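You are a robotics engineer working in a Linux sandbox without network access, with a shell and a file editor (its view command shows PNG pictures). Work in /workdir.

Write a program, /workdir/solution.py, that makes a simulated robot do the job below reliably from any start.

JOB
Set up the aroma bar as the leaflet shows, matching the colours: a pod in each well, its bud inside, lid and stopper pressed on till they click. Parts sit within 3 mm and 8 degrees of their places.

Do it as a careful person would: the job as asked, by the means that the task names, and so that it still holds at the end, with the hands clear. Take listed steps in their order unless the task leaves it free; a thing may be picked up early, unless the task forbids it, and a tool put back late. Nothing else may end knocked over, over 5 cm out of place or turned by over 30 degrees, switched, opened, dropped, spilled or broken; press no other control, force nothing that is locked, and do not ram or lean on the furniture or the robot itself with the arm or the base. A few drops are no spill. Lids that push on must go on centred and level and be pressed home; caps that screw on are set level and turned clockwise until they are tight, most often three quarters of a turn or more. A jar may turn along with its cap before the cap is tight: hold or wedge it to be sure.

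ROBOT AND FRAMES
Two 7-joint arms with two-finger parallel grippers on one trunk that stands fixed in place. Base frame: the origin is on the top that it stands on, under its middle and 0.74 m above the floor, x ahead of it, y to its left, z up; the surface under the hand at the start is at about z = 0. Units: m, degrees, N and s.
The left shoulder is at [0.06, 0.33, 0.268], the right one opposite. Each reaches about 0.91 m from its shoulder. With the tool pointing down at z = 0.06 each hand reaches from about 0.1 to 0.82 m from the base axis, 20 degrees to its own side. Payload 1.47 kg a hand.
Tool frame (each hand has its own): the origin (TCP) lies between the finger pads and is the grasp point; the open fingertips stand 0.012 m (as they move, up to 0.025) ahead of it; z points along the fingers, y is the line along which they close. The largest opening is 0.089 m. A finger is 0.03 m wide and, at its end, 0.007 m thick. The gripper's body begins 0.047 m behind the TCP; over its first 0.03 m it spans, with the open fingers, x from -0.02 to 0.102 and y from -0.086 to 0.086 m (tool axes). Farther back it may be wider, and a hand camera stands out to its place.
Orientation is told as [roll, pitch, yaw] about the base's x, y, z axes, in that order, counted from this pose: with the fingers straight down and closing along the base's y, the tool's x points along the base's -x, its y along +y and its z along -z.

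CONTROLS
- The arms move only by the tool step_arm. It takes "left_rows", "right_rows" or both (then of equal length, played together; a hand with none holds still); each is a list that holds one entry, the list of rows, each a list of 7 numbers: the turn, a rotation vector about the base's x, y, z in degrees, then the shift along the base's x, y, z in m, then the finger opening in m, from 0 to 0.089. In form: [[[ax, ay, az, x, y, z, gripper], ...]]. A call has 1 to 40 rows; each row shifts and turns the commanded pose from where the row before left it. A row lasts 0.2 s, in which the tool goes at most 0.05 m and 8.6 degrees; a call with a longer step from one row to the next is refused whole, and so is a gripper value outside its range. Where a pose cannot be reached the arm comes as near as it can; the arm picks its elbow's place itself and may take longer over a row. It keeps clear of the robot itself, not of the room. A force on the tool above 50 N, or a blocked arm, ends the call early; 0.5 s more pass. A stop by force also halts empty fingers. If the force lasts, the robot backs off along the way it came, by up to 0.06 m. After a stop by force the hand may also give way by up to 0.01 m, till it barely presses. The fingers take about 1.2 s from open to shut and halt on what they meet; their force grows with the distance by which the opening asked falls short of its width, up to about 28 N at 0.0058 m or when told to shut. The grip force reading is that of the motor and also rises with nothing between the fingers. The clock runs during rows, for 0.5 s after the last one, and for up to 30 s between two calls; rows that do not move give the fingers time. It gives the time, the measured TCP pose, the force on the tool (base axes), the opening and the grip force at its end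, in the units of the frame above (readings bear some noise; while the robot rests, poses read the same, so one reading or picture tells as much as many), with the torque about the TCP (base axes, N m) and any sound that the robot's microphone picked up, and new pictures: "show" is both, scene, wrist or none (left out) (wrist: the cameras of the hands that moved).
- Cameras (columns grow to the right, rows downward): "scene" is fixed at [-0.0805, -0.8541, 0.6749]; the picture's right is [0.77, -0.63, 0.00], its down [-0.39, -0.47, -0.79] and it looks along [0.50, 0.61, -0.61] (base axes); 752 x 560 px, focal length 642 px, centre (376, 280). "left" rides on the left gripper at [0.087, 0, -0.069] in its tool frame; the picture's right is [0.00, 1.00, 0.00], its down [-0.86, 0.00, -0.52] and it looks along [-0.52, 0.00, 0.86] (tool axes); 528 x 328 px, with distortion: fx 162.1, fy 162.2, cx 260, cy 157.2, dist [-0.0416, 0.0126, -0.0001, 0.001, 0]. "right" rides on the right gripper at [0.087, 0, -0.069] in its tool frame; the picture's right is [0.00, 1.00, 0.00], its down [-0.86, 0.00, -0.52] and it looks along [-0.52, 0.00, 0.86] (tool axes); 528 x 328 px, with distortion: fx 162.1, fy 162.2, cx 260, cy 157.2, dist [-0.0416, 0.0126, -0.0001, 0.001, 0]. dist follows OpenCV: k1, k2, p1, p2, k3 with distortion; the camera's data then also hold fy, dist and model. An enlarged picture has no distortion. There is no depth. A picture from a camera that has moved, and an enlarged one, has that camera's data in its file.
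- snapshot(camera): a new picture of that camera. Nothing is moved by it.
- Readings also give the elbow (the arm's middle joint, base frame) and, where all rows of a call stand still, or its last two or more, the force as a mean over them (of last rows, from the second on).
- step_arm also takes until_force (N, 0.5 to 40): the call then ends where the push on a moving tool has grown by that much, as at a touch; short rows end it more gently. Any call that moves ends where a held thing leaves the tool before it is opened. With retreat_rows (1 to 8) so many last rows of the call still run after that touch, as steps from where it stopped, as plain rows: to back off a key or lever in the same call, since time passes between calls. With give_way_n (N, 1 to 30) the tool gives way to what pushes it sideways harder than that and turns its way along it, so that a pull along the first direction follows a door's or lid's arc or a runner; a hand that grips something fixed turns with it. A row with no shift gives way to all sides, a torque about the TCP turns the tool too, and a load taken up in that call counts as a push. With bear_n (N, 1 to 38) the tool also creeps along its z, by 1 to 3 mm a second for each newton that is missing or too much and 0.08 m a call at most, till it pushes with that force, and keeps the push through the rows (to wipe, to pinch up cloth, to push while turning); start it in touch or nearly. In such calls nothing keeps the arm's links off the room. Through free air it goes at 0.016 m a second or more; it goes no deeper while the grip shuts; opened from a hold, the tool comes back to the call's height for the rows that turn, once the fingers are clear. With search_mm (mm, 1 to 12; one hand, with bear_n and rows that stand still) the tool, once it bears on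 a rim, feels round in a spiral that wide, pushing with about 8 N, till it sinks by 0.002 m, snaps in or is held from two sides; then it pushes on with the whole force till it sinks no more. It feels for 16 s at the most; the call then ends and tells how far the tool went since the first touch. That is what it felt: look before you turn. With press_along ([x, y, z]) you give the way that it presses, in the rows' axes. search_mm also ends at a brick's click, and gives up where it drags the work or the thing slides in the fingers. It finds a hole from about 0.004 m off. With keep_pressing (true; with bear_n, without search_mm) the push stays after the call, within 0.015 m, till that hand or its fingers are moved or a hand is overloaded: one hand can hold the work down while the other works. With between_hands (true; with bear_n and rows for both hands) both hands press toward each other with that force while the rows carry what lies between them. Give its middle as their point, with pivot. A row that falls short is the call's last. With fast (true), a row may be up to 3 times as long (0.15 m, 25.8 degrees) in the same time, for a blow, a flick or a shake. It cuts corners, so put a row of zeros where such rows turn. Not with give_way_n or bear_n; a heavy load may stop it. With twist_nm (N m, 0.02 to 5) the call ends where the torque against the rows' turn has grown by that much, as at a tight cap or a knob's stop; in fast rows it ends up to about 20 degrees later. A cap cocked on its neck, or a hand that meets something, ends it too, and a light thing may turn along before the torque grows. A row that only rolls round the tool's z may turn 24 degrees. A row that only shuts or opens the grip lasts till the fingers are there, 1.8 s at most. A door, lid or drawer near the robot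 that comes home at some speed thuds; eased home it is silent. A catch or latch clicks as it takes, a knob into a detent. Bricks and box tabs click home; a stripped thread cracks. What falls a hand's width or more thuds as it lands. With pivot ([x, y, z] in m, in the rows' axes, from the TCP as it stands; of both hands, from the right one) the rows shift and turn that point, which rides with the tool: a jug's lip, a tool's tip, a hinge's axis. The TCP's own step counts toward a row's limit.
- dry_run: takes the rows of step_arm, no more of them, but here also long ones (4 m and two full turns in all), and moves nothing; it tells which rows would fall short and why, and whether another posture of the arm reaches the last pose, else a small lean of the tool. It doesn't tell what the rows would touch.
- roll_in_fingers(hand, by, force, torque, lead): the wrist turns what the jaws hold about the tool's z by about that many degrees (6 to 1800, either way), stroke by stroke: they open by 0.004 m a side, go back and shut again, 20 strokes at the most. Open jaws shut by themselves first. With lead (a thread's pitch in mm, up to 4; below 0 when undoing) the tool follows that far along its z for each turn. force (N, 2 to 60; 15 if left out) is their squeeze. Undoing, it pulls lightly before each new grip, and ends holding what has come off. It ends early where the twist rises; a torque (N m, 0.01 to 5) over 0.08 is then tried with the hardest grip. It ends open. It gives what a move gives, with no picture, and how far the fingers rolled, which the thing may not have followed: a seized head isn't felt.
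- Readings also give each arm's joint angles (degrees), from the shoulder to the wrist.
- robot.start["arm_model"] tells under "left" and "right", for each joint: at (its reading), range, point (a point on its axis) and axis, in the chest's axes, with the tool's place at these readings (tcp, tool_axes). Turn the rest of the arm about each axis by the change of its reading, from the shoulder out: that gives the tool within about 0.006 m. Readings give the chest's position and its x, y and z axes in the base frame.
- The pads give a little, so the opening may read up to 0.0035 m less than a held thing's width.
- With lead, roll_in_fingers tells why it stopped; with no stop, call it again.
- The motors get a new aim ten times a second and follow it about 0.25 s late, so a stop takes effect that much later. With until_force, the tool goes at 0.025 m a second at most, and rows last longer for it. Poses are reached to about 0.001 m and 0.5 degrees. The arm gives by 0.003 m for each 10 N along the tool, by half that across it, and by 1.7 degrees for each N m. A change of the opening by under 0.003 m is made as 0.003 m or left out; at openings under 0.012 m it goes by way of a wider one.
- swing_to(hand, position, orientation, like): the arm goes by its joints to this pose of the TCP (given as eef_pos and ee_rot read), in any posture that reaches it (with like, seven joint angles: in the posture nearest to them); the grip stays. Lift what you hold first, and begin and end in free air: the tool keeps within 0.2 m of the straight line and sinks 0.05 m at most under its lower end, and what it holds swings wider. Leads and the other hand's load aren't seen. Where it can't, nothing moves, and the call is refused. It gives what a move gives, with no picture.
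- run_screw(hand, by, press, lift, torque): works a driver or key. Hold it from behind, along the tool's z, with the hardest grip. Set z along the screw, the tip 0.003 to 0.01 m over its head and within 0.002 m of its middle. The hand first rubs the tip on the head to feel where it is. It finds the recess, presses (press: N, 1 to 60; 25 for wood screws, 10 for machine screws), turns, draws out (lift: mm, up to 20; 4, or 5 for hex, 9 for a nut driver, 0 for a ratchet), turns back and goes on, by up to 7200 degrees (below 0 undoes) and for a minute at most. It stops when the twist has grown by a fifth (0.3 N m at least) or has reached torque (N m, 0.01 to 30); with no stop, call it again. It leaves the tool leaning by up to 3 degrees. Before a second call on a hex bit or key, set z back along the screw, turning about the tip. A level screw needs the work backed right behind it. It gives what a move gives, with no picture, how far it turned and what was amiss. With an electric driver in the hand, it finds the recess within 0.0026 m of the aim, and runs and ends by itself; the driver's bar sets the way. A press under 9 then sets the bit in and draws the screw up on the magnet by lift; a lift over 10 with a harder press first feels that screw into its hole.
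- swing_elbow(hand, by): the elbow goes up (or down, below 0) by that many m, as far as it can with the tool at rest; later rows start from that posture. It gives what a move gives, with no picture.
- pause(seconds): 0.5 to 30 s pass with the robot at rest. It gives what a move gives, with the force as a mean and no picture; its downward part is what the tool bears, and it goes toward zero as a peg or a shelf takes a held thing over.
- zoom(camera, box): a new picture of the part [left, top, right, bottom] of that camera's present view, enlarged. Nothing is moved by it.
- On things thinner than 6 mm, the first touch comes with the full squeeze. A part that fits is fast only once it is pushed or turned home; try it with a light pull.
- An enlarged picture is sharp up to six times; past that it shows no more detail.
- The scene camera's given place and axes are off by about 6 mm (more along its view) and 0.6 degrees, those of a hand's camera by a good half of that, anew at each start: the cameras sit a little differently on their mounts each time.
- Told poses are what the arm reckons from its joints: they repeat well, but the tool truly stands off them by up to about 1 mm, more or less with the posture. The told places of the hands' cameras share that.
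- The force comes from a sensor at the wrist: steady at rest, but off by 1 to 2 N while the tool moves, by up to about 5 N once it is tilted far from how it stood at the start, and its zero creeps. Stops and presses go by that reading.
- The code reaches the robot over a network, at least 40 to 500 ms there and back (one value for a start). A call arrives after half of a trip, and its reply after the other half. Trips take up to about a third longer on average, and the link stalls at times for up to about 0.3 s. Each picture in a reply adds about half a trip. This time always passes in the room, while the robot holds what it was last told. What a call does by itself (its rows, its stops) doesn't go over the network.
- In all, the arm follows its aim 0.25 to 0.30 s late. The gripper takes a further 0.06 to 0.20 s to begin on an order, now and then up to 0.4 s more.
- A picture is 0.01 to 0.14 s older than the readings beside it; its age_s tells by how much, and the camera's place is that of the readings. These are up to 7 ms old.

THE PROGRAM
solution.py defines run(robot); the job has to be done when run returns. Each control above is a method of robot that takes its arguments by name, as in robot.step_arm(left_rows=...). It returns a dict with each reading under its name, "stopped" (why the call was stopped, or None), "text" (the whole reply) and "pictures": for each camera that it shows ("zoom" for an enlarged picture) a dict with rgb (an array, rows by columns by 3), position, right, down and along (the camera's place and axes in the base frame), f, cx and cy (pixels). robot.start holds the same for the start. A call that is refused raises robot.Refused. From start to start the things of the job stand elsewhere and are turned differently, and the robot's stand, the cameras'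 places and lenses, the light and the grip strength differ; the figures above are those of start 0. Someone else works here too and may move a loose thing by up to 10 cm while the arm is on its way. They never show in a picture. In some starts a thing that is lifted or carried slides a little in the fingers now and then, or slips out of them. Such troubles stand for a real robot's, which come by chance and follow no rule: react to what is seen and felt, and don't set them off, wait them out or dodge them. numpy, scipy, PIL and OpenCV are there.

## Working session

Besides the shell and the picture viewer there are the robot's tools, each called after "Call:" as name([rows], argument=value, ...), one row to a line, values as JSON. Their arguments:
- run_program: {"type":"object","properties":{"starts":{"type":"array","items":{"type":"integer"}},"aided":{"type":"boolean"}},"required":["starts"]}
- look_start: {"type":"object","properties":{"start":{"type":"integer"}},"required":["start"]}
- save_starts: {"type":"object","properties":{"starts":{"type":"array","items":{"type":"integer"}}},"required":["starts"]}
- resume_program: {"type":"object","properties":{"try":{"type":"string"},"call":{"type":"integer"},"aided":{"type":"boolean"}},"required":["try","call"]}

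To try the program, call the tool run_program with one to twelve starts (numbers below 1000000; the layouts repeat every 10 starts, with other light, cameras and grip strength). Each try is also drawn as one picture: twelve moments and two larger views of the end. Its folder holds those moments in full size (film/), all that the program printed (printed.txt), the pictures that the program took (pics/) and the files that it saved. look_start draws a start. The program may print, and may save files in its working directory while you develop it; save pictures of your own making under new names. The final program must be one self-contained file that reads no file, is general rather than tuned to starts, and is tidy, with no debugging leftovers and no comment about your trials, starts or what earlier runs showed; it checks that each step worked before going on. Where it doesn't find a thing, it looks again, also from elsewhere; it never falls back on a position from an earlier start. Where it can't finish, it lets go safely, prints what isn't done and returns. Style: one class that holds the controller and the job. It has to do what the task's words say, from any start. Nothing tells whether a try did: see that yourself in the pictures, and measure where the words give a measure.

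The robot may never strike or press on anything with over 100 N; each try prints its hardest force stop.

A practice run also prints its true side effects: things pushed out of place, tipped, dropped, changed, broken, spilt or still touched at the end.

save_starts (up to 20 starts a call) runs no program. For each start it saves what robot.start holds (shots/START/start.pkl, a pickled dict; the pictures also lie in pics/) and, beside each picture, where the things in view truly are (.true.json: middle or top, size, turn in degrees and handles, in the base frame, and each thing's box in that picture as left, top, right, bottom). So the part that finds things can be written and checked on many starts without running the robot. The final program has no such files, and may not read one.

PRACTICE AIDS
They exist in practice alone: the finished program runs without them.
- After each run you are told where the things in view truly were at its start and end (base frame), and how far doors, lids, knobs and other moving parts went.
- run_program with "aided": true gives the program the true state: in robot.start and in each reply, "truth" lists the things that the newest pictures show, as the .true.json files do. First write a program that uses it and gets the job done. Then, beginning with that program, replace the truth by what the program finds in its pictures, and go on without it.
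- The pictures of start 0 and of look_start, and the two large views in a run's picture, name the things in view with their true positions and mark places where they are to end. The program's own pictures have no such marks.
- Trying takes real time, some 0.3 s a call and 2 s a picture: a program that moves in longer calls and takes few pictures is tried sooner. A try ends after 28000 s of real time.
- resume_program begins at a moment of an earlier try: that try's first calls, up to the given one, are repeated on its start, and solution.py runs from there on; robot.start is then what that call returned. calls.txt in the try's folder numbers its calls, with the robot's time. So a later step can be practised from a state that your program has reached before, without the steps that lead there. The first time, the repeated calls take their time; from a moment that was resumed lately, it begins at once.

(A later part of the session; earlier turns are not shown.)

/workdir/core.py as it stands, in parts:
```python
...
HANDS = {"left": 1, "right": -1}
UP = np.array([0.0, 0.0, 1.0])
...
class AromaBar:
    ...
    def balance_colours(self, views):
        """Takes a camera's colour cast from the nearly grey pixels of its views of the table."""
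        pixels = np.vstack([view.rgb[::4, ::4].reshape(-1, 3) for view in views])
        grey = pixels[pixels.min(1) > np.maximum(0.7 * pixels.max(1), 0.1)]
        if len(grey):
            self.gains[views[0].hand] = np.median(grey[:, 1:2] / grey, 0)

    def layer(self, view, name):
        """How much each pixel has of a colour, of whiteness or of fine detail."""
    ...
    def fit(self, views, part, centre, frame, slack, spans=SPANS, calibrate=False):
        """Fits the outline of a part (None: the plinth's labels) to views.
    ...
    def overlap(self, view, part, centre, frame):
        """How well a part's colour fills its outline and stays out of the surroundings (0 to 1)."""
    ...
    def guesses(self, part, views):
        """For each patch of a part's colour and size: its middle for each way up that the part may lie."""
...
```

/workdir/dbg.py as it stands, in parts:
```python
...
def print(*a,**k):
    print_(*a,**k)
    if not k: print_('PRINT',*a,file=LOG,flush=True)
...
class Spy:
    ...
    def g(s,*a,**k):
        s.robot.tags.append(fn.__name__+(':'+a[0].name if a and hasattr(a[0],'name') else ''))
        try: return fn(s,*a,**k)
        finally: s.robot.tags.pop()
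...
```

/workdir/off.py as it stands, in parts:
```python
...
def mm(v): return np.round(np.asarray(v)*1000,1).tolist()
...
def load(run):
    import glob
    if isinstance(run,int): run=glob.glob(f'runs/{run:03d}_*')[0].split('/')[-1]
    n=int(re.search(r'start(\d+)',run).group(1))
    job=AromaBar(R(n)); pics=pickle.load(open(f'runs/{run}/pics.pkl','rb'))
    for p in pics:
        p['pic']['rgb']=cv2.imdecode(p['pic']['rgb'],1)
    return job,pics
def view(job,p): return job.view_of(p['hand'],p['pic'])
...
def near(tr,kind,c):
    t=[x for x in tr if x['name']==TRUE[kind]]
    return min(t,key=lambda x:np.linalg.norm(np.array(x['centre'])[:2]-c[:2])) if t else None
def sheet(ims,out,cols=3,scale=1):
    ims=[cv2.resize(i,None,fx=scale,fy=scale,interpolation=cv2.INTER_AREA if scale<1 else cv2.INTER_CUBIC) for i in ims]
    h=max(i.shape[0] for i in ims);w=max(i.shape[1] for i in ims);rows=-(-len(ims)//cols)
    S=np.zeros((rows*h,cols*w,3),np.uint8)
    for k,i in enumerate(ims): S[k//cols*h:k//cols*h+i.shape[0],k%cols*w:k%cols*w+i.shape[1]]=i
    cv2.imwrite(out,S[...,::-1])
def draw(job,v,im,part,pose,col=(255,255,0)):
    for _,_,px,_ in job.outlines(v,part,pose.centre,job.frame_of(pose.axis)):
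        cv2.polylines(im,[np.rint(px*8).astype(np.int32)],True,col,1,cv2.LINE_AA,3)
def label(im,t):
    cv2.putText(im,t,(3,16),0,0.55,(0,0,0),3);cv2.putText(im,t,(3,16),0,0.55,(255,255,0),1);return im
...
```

Call:
run_program(starts=[9], aided=true)

```text
start 9: the program ran to its end; ended at 2435 s after 1794 calls; force stops 0; side effects: none; picture: runs/016_start9/film.png
truly, at the start (base frame, m): aroma plinth middle [0.348, -0.217, 0.014], turned -34.0 degrees; aroma pod middle [0.123, -0.058, 0.024], turned -156.0 degrees; sample bud middle [0.443, -0.096, 0.014], turned 26.0 degrees; aroma pod middle [0.305, 0.099, 0.024], turned -133.0 degrees; sample bud middle [0.375, -0.004, 0.014], turned 38.0 degrees; aroma pod middle [0.188, 0.042, 0.024], turned -47.0 degrees; sample bud middle [0.409, -0.05, 0.014], turned 50.0 degrees; pod lid middle [0.74, -0.398, 0.007], turned -9.0 degrees; pod stopper middle [0.515, -0.404, 0.011], turned 151.0 degrees; pod lid middle [0.538, -0.318, 0.007], turned -45.0 degrees; pod stopper middle [0.446, -0.411, 0.011], turned -101.0 degrees; pod lid middle [0.638, -0.335, 0.007], turned -159.0 degrees; pod stopper middle [0.499, -0.207, 0.011], turned 160.0 degrees; leaflet middle [0.583, 0.052, 0.133], turned -47.0 degrees; sample dish middle [0.409, -0.05, 0.006], turned -54.0 degrees; stopper block middle [0.545, -0.184, 0.008], turned -45.0 degrees
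truly, at the end (base frame, m): aroma plinth middle [0.348, -0.217, 0.014], turned -34.0 degrees; aroma pod middle [0.123, -0.058, 0.024], turned -156.0 degrees; sample bud middle [0.276, -0.156, 0.028], turned -38.0 degrees; aroma pod middle [0.356, -0.207, 0.042], turned 167.0 degrees; sample bud middle [0.357, -0.202, 0.044], turned -31.0 degrees; aroma pod middle [0.188, 0.042, 0.024], turned -47.0 degrees; sample bud middle [0.423, -0.274, 0.028], turned -41.0 degrees; pod lid middle [0.74, -0.398, 0.007], turned -9.0 degrees; pod stopper middle [0.278, -0.153, 0.048], turned -115.0 degrees; pod lid middle [0.356, -0.207, 0.067], turned 0.0 degrees; pod stopper middle [0.356, -0.207, 0.078], turned -86.0 degrees; pod lid middle [0.433, -0.26, 0.034], turned 162.0 degrees; pod stopper middle [0.58, -0.36, 0.01], turned 166.0 degrees; vape box middle [0.007, 0.658, 0.011], turned -11.0 degrees
green pod: it was not found
green pod: it was not found
green pod: it was not found
green pod: it was not found
green pod: it was not found
green pod: it was not found
green pod: it was not found
green pod: it was not found
violet pod: it was not found
violet pod: it was not found
violet pod: it was not found
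violet pod: it was not found
violet pod: it was not found
violet pod: it was not found
violet pod: it was not found
violet pod: it was not found
green lid: it found no way there; nothing moved
green lid: it found no way there; nothing moved
green lid: it found no way there; nothing moved
green lid: it found no way there; nothing moved
green lid: it found no way there; nothing moved
green lid: it found no way there; nothing moved
green lid: it found no way there; nothing moved
green lid: it found no way there; nothing moved
green stopper: it was not found
green stopper: it was not found
green stopper: it found no way there; nothing moved
green stopper: it found no way there; nothing moved
green stopper: it found no way there; nothing moved
green stopper: it found no way there; nothing moved
green stopper: it found no way there; nothing moved
```

```bash
cd /workdir && grep -v '    sv ' runs/016_start9/log.txt | grep -v 'survey cpu' | cut -c1-230 | awk '{k=$3" "$4" "$5" "$6; if (c[k]++<2) print}' | head -90
```

```text
[47 66s]   plinth [347.9, -217.5] -34.58 [0.97 0.97 0.96 0.95] ([0.348, -0.217, 0.014], -34.0)
[47 66s] calib right [-1.4, 1.0, -2.8] [ 0.22  0.09 -0.05]
[53 83s]   find green pod 2 [124.0, -56.5, 28.3] tilt 10 hd -110 sc 0.50 | err [1.0, 1.5, 4.3] true tilt 0 yaw -156.0
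[55 85s]   find green pod 1 [122.2, -58.7, 24.0] tilt 0 hd 49 sc 0.50 | err [-0.8, -0.7, 0.0] true tilt 0 yaw -156.0
[62 91s]   find green pod 2 [124.7, -54.3, 27.5] tilt 6 hd -102 sc 0.49 | err [1.7, 3.7, 3.5] true tilt 0 yaw -156.0
PRINT green pod: it was not found
[114 164s]   find green pod 1 [122.2, -58.5, 24.0] tilt 0 hd -93 sc 0.50 | err [-0.8, -0.5, 0.0] true tilt 0 yaw -156.0
PRINT green pod: it was not found
[525 736s] FAILED green pod cpu 139.8
[530 741s] locate orange pod [303.9, 98.9, 24.0] tilt 0 hd 129 sc 0.70 | err [-1.1, -0.1, -0.0] true tilt 0 yaw -133.0
[530 741s]   take right cost 0.7 tilt 0 -> 0 spot [0.0, 0.0, 13.5] goal [353.1, -207.5, 42.0] [60.0, 22.0, 0.0, 123.0, -0.0, 35.0, -98.0]
[537 751s]   held [-0.2, -0.0, 13.0] ('true', [-0.6, -0.3, 13.5], 0) cmd 0.044 0.056 28.0
[540 754s]   plinth [347.6, -217.0] -34.35 [0.55] ([0.348, -0.217, 0.014], -34.0)
[541 754s]   grip [0.1, -0.1, 12.6] [ 0.01  0.   -1.  ] 0.62 ('true', [0.2, 0.1, 13.3], 0) 0.056 27.4
[545 760s]   lower [0.8, -0.7, 0.5]
[547 761s]   push 6 [0.3, 0.1, -0.3] z 0.0552 False
[554 768s]   inplace orange pod True [0.6, -1.6, 2.8] [354.9, -208.7, 44.8] tilt 3 hd -101 sc 0.72 | err [-0.1, -0.7, 2.8] true tilt 0 yaw 167.0
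[554 768s] INSTALLED orange pod cpu 0.9
[558 771s]   find violet pod 2 None
[560 773s]   find violet pod 1 [187.5, 41.9, 24.0] tilt 0 hd 167 sc 0.48 | err [-0.5, -0.1, 0.0] true tilt 0 yaw -47.0
[564 777s]   find violet pod 2 None
[612 849s]   find violet pod 1 None
[940 1325s] FAILED violet pod cpu 127.3
[945 1332s] locate green bud [441.9, -96.5, 14.0] tilt 90 hd 25 sc 0.80 | err [-1.1, -0.5, -0.0] true tilt 0 yaw 26.0
[945 1332s]   take right cost 1.9 tilt 0 -> 0 spot [0.0, 0.0, 18.7] goal [275.9, -154.4, 73.5] [31.0, 16.0, 0.0, 134.0, -0.0, 30.0, 6.0]
[956 1350s]   held [-0.1, 0.0, 19.1] ('true', [0.7, -0.4, 19.1], 0) cmd 0.0181 0.0196 3.1
[958 1352s]   plinth [347.2, -217.6] -34.55 [0.97] ([0.348, -0.217, 0.014], -34.0)
[959 1352s]   grip [-1.0, -0.3, 18.2] [1.   0.   0.09] 0.73 ('true', [0.5, 0.1, 19.3], 1) 0.0196 2.8
[968 1361s]   inplace green bud True [-6.6, 0.8, -10.0] [269.2, -153.0, 33.0] tilt 85 hd 42 sc 0.41 | err [-6.8, 2.0, 5.0] true tilt 0 yaw -38.0
[968 1361s] INSTALLED green bud cpu 0.6
[972 1365s] locate orange bud [374.6, -4.3, 14.0] tilt 90 hd 35 sc 0.81 | err [-0.4, -0.3, -0.0] true tilt 0 yaw 38.0
[972 1365s]   take right cost 3.1 tilt 0 -> 0 spot [0.0, 0.0, 18.7] goal [354.0, -207.7, 73.5] [46.0, 17.0, 0.0, 132.0, -0.0, 31.0, 11.0]
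[981 1382s]   held [0.1, -0.0, 19.1] ('true', [1.5, -0.3, 18.7], 0) cmd 0.0193 0.02 2.8
[983 1383s]   plinth [347.8, -217.2] -34.72 [0.74] ([0.348, -0.217, 0.014], -34.0)
[984 1383s]   grip [-0.2, 0.7, 19.2] [ 1.   -0.    0.06] 0.72 ('true', [1.4, 0.3, 19.5], 0) 0.02 2.7
[993 1393s]   inplace orange bud True [1.3, 3.2, 0.9] [356.0, -204.2, 43.9] tilt 93 hd -27 sc 0.59 | err [-1.0, -1.2, -0.1] true tilt 120 yaw -31.0
[993 1393s] INSTALLED orange bud cpu 1.0
[997 1396s] locate violet bud [408.2, -50.8, 14.0] tilt 90 hd 48 sc 0.81 | err [-0.8, -0.8, -0.0] true tilt 0 yaw 50.0
[997 1396s]   take right cost 1.8 tilt 0 -> 0 spot [0.0, 0.0, 18.7] goal [432.8, -261.5, 73.5] [39.0, 16.0, 0.0, 134.0, -0.0, 30.0, -9.0]
[1008 1415s]   held [-0.1, -0.0, 18.8] ('true', [0.7, 0.5, 18.3], 0) cmd 0.0181 0.0196 3.2
[1010 1417s]   plinth [347.5, -217.4] -34.51 [0.54] ([0.348, -0.217, 0.014], -34.0)
[1011 1417s]   grip [-1.1, 0.0, 20.0] [ 1.    0.   -0.02] 0.79 ('true', [0.5, 0.2, 18.5], 0) 0.0196 3.1
[1020 1427s]   inplace violet bud True [6.4, 0.6, -2.8] [439.0, -260.7, 40.2] tilt 89 hd 41 sc 0.40 | err [15.0, 15.3, 12.2] true tilt 120 yaw -36.0
[1020 1427s] INSTALLED violet bud cpu 0.6
REFUSED swing_to {'hand': 'right', 'position': [0.21934154166190345, 0.25192259220593105, 0.10002703395251566], 'orientation': [1.3075186866279687, 15.161607158354249, -120.21209772487379], 'like': [75.75054475681284, 25.527243761
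PRINT green lid: it found no way there; nothing moved
REFUSED swing_to {'hand': 'right', 'position': [0.21890202632562128, 0.25228043347954043, 0.09996351697625783], 'orientation': [-0.2571519141461372, 14.829165281924455, -120.8621792622949], 'like': [75.49061653032535, 25.494660663
PRINT green lid: it found no way there; nothing moved
REFUSED swing_to {'hand': 'right', 'position': [0.21890202632562128, 0.25228043347954043, 0.09996351697625783], 'orientation': [-0.2571519141461372, 14.829165281924455, -120.8621792622949], 'like': [75.49061653032535, 25.494660663
[1022 1433s] FAILED green lid cpu 10.0
[1027 1447s] locate orange lid [537.6, -318.4, 7.0] tilt 0 hd -75 sc 0.87 | err [-0.4, -0.4, -0.0] true tilt 0 yaw -45.0
[1027 1447s]   take right cost 1.3 tilt 0 -> 0 spot [0.0, 0.0, 16.6] goal [354.3, -207.5, 67.0] [1.0, 21.0, 0.0, 127.0, -0.0, 32.0, 62.0]
[1034 1459s]   held [-0.7, -0.0, 15.9] ('true', [-1.0, -0.0, 16.3], 0) cmd 0.046 0.0576 27.7
[1036 1461s]   plinth [348.0, -217.5] -34.65 [0.7] ([0.348, -0.217, 0.014], -34.0)
[1037 1461s]   grip [-0.3, -0.4, 16.0] [ 0.01 -0.   -1.  ] 0.76 ('true', [-1.1, -0.3, 15.8], 0) 0.0576 27.7
[1041 1466s]   lower [0.4, 0.4, 1.7]
[1046 1470s]   push 10 [0.1, -0.2, -0.2] z 0.0844 False
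[1053 1476s]   inplace orange lid True [0.0, 0.1, 1.0] [354.9, -207.6, 68.0] tilt 1 hd -41 sc 0.78 | err [-0.1, -0.6, -0.0] true tilt 0 yaw 0.0
  [1059] heard snap [[-0.2, -0.6, -1.3], [-3.5, -3.1, 15.9]]
[1060 1486s]   push 42 [-0.3, 1.2, -1.1] z 0.0996 True
[1061 1487s] INSTALLED orange lid cpu 1.0
[1066 1493s] locate violet lid [638.1, -335.1, 7.0] tilt 0 hd -81 sc 0.92 | err [0.1, -0.1, 0.0] true tilt 0 yaw -159.0
[1066 1493s]   take right cost 0.3 tilt 0 -> 0 spot [0.0, 0.0, 16.6] goal [433.0, -261.7, 67.0] [-1.0, 36.0, 0.0, 102.0, -0.0, 42.0, 65.0]
[1073 1505s]   held [-0.4, -0.0, 16.6] ('true', [-1.1, 0.5, 16.9], 0) cmd 0.046 0.058 27.8
[1075 1507s]   plinth [347.6, -217.2] -34.63 [0.64] ([0.348, -0.217, 0.014], -34.0)
[1076 1507s]   grip [-0.1, 0.1, 16.3] [ 0.01 -0.   -1.  ] 0.8 ('true', [-0.1, 0.2, 16.2], 0) 0.058 28.0
[1080 1512s]   lower [-0.1, -0.4, -6.3]
[1086 1517s]   push 10 [0.2, 0.3, -14.7] z 0.0626 False
[1093 1524s]   inplace violet lid True [0.3, 2.2, -5.3] [432.9, -259.1, 61.7] tilt 3 hd -80 sc 0.13 | err [0.9, 3.9, 26.7] true tilt 21 yaw -114.0
[1102 1535s]   push 42 [-0.8, -0.1, -14.5] z 0.0796 False
[1108 1541s] locate violet lid [432.0, -263.4, 34.8] tilt 20 hd 52 sc 0.75 | err [0.0, -0.4, -0.2] true tilt 21 yaw -114.0
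[1108 1541s]   take right cost 1.9 tilt 28 -> 8 spot [7.5, 0.0, 17.1] goal [620.0, -340.0, 7.0] [19.0, 17.0, 0.0, 126.0, -17.0, 62.0, -22.0]
[1115 1553s]   held [7.5, -0.0, 18.4] ('true', [7.6, 0.5, 17.6], 22) cmd 0.046 0.0572 27.7
[1119 1561s]   lower [0.2, 0.7, -1.2]
[1126 1568s] locate violet lid [620.0, -339.6, 7.0] tilt 0 hd 62 sc 0.94 | err [0.0, -0.6, 0.0] true tilt 0 yaw -116.0
[1126 1568s]   take right cost 0.3 tilt 0 -> 0 spot [0.0, 0.0, 16.6] goal [432.6, -261.3, 67.0] [-1.0, 33.0, 0.0, 107.0, -0.0, 40.0, -63.0]
[1133 1580s]   held [0.3, 0.0, 17.0] ('true', [0.5, -0.3, 16.2], 0) cmd 0.046 0.058 27.9
[1135 1582s]   plinth [347.9, -217.4] -34.68 [0.8] ([0.348, -0.217, 0.014], -34.0)
[1136 1582s]   grip [0.8, -0.1, 16.9] [ 0.02 -0.01 -1.  ] 0.73 ('true', [0.0, -0.6, 17.0], 0) 0.058 28.0
[1140 1588s]   lower [-0.4, -0.3, -6.5]
[1146 1592s]   push 10 [0.4, 0.2, -14.7] z 0.0628 False
[1153 1599s]   inplace violet lid True [-1.9, -2.4, -6.9] [430.9, -264.0, 60.1] tilt 2 hd -106 sc 0.18 | err [-1.1, -1.0, 25.1] true tilt 21 yaw -69.0
[1162 1609s]   push 42 [0.2, -0.2, -14.8] z 0.0793 False
[1168 1616s] locate violet lid [432.1, -262.7, 34.6] tilt 19 hd 64 sc 0.70 | err [0.1, 0.3, -0.4] true tilt 21 yaw -69.0
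[1168 1616s]   take right cost 2.3 tilt 19 -> 0 spot [0.0, 0.0, 16.1] goal [432.8, -261.6, 67.0] [17.0, 11.0, 0.0, 135.0, -18.0, 49.0, -32.0]
[1175 1627s]   held [-0.2, -0.0, 20.0] ('true', [0.2, -0.1, 19.5], 21) cmd 0.046 0.0576 28.1
[1178 1629s]   plinth [347.2, -217.5] -34.57 [0.47] ([0.348, -0.217, 0.014], -34.0)
[1179 1629s]   grip [0.1, 0.1, 19.4] [ 0.06  0.05 -1.  ] 0.69 ('true', [0.2, 0.1, 19.3], 4) 0.0576 27.8
[1183 1635s]   lower [-0.3, 0.3, -5.7]
[1189 1640s]   push 10 [0.3, 0.2, -15.2] z 0.0661 False
```

```bash
cd /workdir && grep -A40 'locate orange stopper' runs/016_start9/log.txt | cut -c1-200 | head -14; grep 'sv green lid' runs/016_start9/log.txt | cut -c1-100 | sed -n '1p;2p;$p'; python3 - <<'E'
from off import *
job,pics=load('016_start9')
sel=[p for p in pics if p['n'] in (51,53,55,556,558,528,530,532,540,541,552,554,983,984,991,993,1036,1037,1051,1053)]
print([p['n'] for p in sel])
sheet([label(p['pic']['rgb'].copy(),f"{p['n']} {p['tag'][-1:]}") for p in sel],'v/o.png',4,0.75)
E
```

```text
[1570 2116s] locate orange stopper [445.8, -411.7, 10.5] tilt 0 hd 136 sc 0.97 | err [-0.2, -0.7, -0.5] true tilt 0 yaw -101.0
[1570 2116s]   take right cost 1.7 tilt 0 -> 0 spot [0.0, 0.0, 21.7] goal [353.2, -207.9, 77.5] [-12.0, 8.0, 0.0, 145.0, -0.0, 27.0, 32.0]
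[1577 2128s]   held [-0.7, 0.0, 21.2] ('true', [-0.8, -0.1, 21.1], 1) cmd 0.008 0.0188 26.9
[1579 2130s]   plinth [347.7, -217.6] -34.53 [0.66] ([0.348, -0.217, 0.014], -34.0)
[1580 2130s]   grip [-0.8, -0.2, 21.3] [ 0.   -0.02 -1.  ] 0.77 ('true', [-0.9, 0.2, 20.5], 1) 0.0192 27.5
[1584 2135s]   lower [0.2, 0.4, 1.4]
[1587 2137s]   push 10 [0.0, -0.2, 0.1] z 0.1002 False
[1594 2144s]   inplace orange stopper True [-0.0, 0.2, 1.4] [354.5, -207.6, 78.9] tilt 1 hd -142 sc 0.76 | err [-0.5, 0.4, -0.1] true tilt 0 yaw -86.0
  [1600] heard snap [[0.0, -0.6, -0.1], [-5.4, -1.7, 16.5]]
[1601 2153s]   push 42 [1.3, 0.6, -1.1] z 0.1129 True
[1602 2154s] INSTALLED orange stopper cpu 0.8
[1607 2159s] locate violet stopper [498.9, -206.5, 10.5] tilt 0 hd 160 sc 0.93 | err [-0.1, 0.5, -0.5] true tilt 0 yaw 160.0
[1607 2159s]   take right cost 1.5 tilt 0 -> 0 spot [0.0, 0.0, 21.7] goal [432.8, -261.6, 77.5] [16.0, 17.0, 0.0, 132.0, -0.0, 31.0, -24.0]
[1614 2174s]   held [0.3, -0.0, 21.8] ('true', [0.1, 0.7, 22.2], 0) cmd 0.008 0.0192 27.2
    sv green lid [739.6, -399.2, 7.0] tilt 0 hd 100 sc 0.77 | err [-0.4, -1.2, 0.0] true tilt 0 yaw 
    sv green lid None
    sv green lid [739.7, -399.3, 7.0] tilt 0 hd 102 sc 0.77 | err [-0.3, -1.3, 0.0] true tilt 0 yaw 
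[53, 55, 528, 530, 532, 540, 541, 552, 554, 556, 558, 983, 984, 991, 993, 1036, 1037, 1051, 1053]
```

View /workdir/v/o.png

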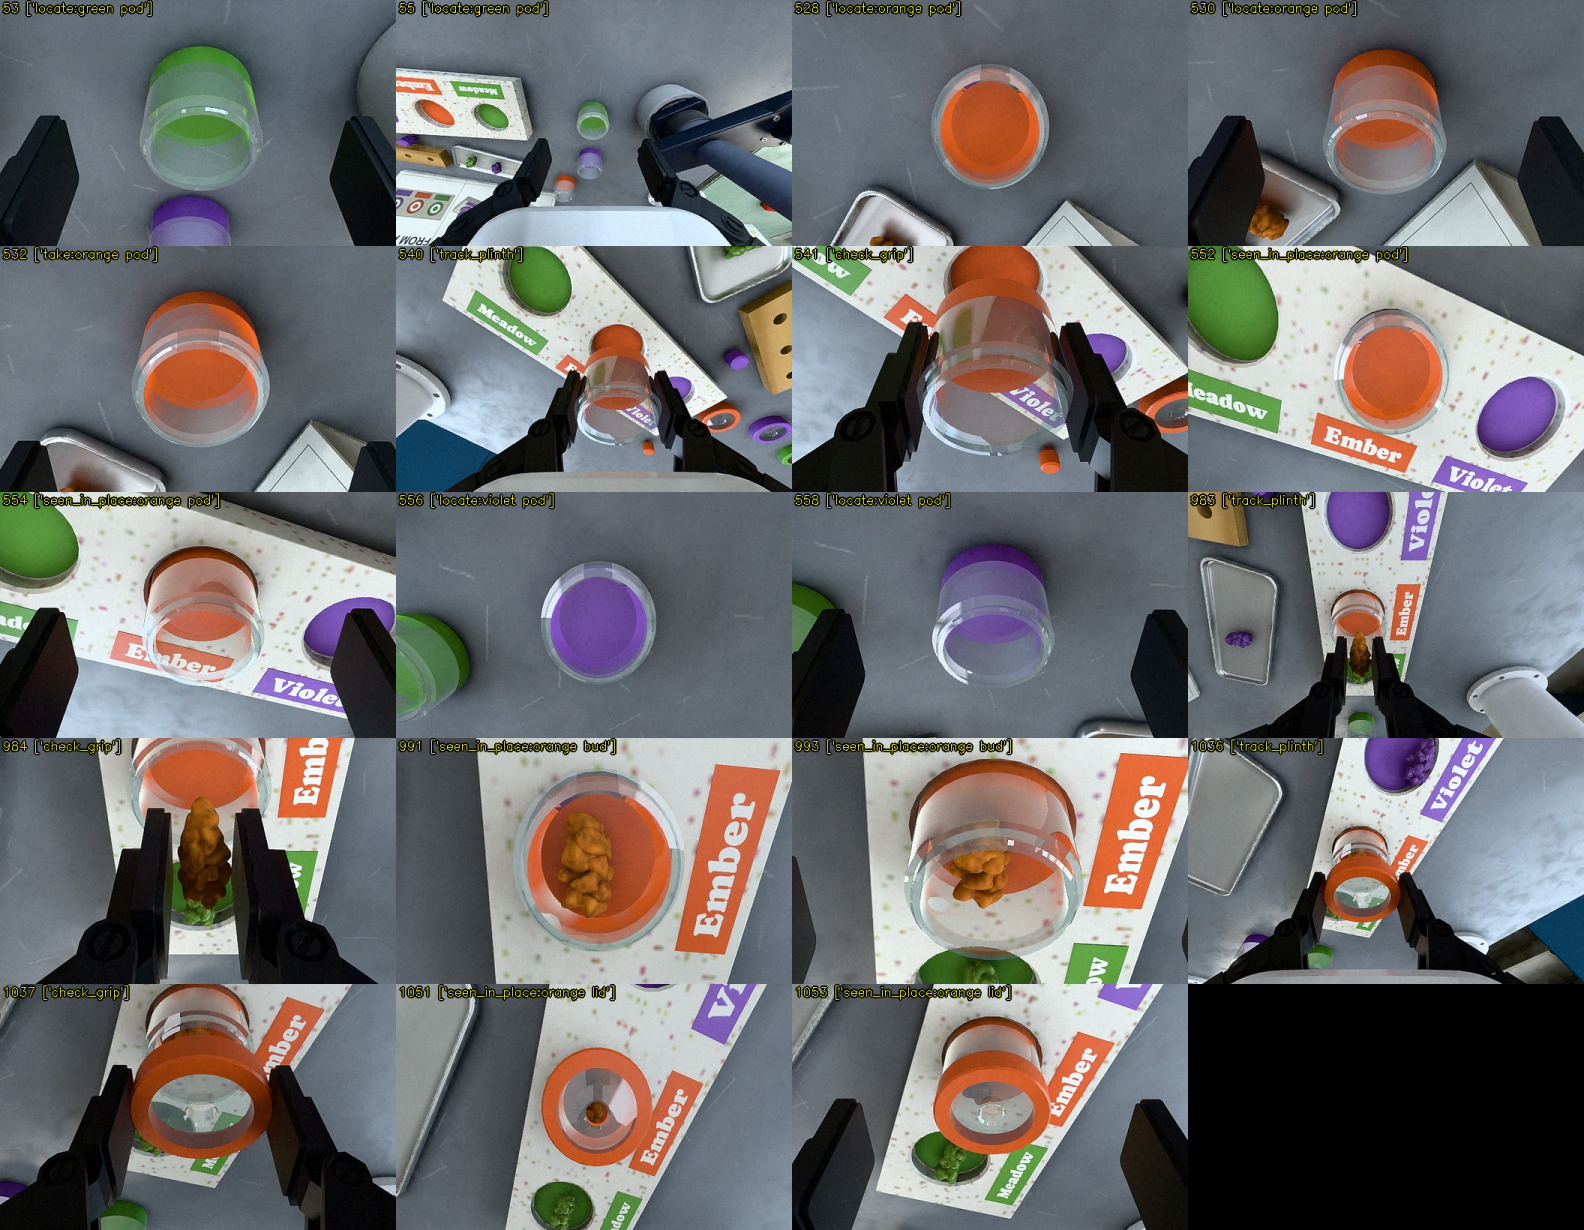

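```bash
cd /workdir && cat >> off.py <<'E'
def prep(job,pics):
    for h in HANDS:
        sv=[view(job,p) for p in pics if p['hand']==h and p['tag'][-1:]==['survey']][:3]
        if sv: job.balance_colours(sv)
def at(job,pics,*ns):
    sel=[p for p in pics if p['n'] in ns]
    for p in sel: job.mount_error[p['hand']]=p['mount'];job.flats=dict(p['flats']);job.hand=p['hand']
    return sel,[view(job,p) for p in sel]
def part_of(job,name): return [p for p in job.parts if p.name==name][0]
def gray(l,k=300): return np.repeat(np.clip(l*k,0,255).astype(np.uint8)[...,None],3,2)
E
python3 - <<'E'
from off import *
job,pics=load('016_start9');prep(job,pics);ims=[]
print([p['n'] for p in pics[17:24]])
for name,ns in (('green pod',(50,53)),('violet pod',(556,558)),('orange pod',(528,530)),('orange pod',(552,554))):
    part=part_of(job,name);sel,vs=at(job,pics,*ns)
    c=np.array(near(sel[0]['truth'],'pod',vs[0].place)['centre']);pose=Record(centre=c,axis=UP)
    print(name,[mm(g[0][0]-c) for g in job.guesses(part,vs)])
    cc,fr,sh=job.fit(vs,part,c,np.eye(3),(0.01,0.01,0,0,0,0));print(mm(cc-c),sh,[job.overlap(v,part,cc,fr) for v in vs])
    for v,p in zip(vs,sel):
        im=gray(job.layer(v,part.layer));draw(job,v,im,part,pose);ims.append(im[:,120:400])
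sheet(ims,'v/o.png',4,1.2)
E
```

```text
[47, 50, 53, 55, 58, 62, 67]
green pod [[-0.6, -0.1, 25.3], [0.8, 2.4, 4.5], [8.5, 17.1, 4.5], [-12.8, -15.2, 4.5]]
[-0.3, -0.1, 0.0] [0.32476289 0.71729605] [np.float64(0.8033632011783478), np.float64(0.06141478542056313)]
violet pod [[-0.2, -0.1, 27.5], [2.9, -2.3, 4.5], [15.8, -16.0, 4.5], [-10.3, 13.9, 4.5]]
[-0.2, -0.1, -0.0] [0.34021299 0.59856995] [np.float64(0.764668488970822), np.float64(0.0747337344926718)]
orange pod [[-2.7, 0.2, 29.8], [4.6, -1.4, -20.5], [1.0, -0.5, 4.5], [21.0, -6.7, 4.5]]
[-1.1, -0.1, -0.0] [0.5559402  0.70260483] [np.float64(0.7836271729749723), np.float64(0.7806166853164243)]
orange pod [[0.2, 0.4, 14.1], [-56.9, -45.6, -13.5], [-107.4, -39.3, -13.5]]
[-0.4, -1.2, 0.0] [0.4176564  0.56876391] [np.float64(0.8150339964744396), np.float64(0.7676722484980186)]
```

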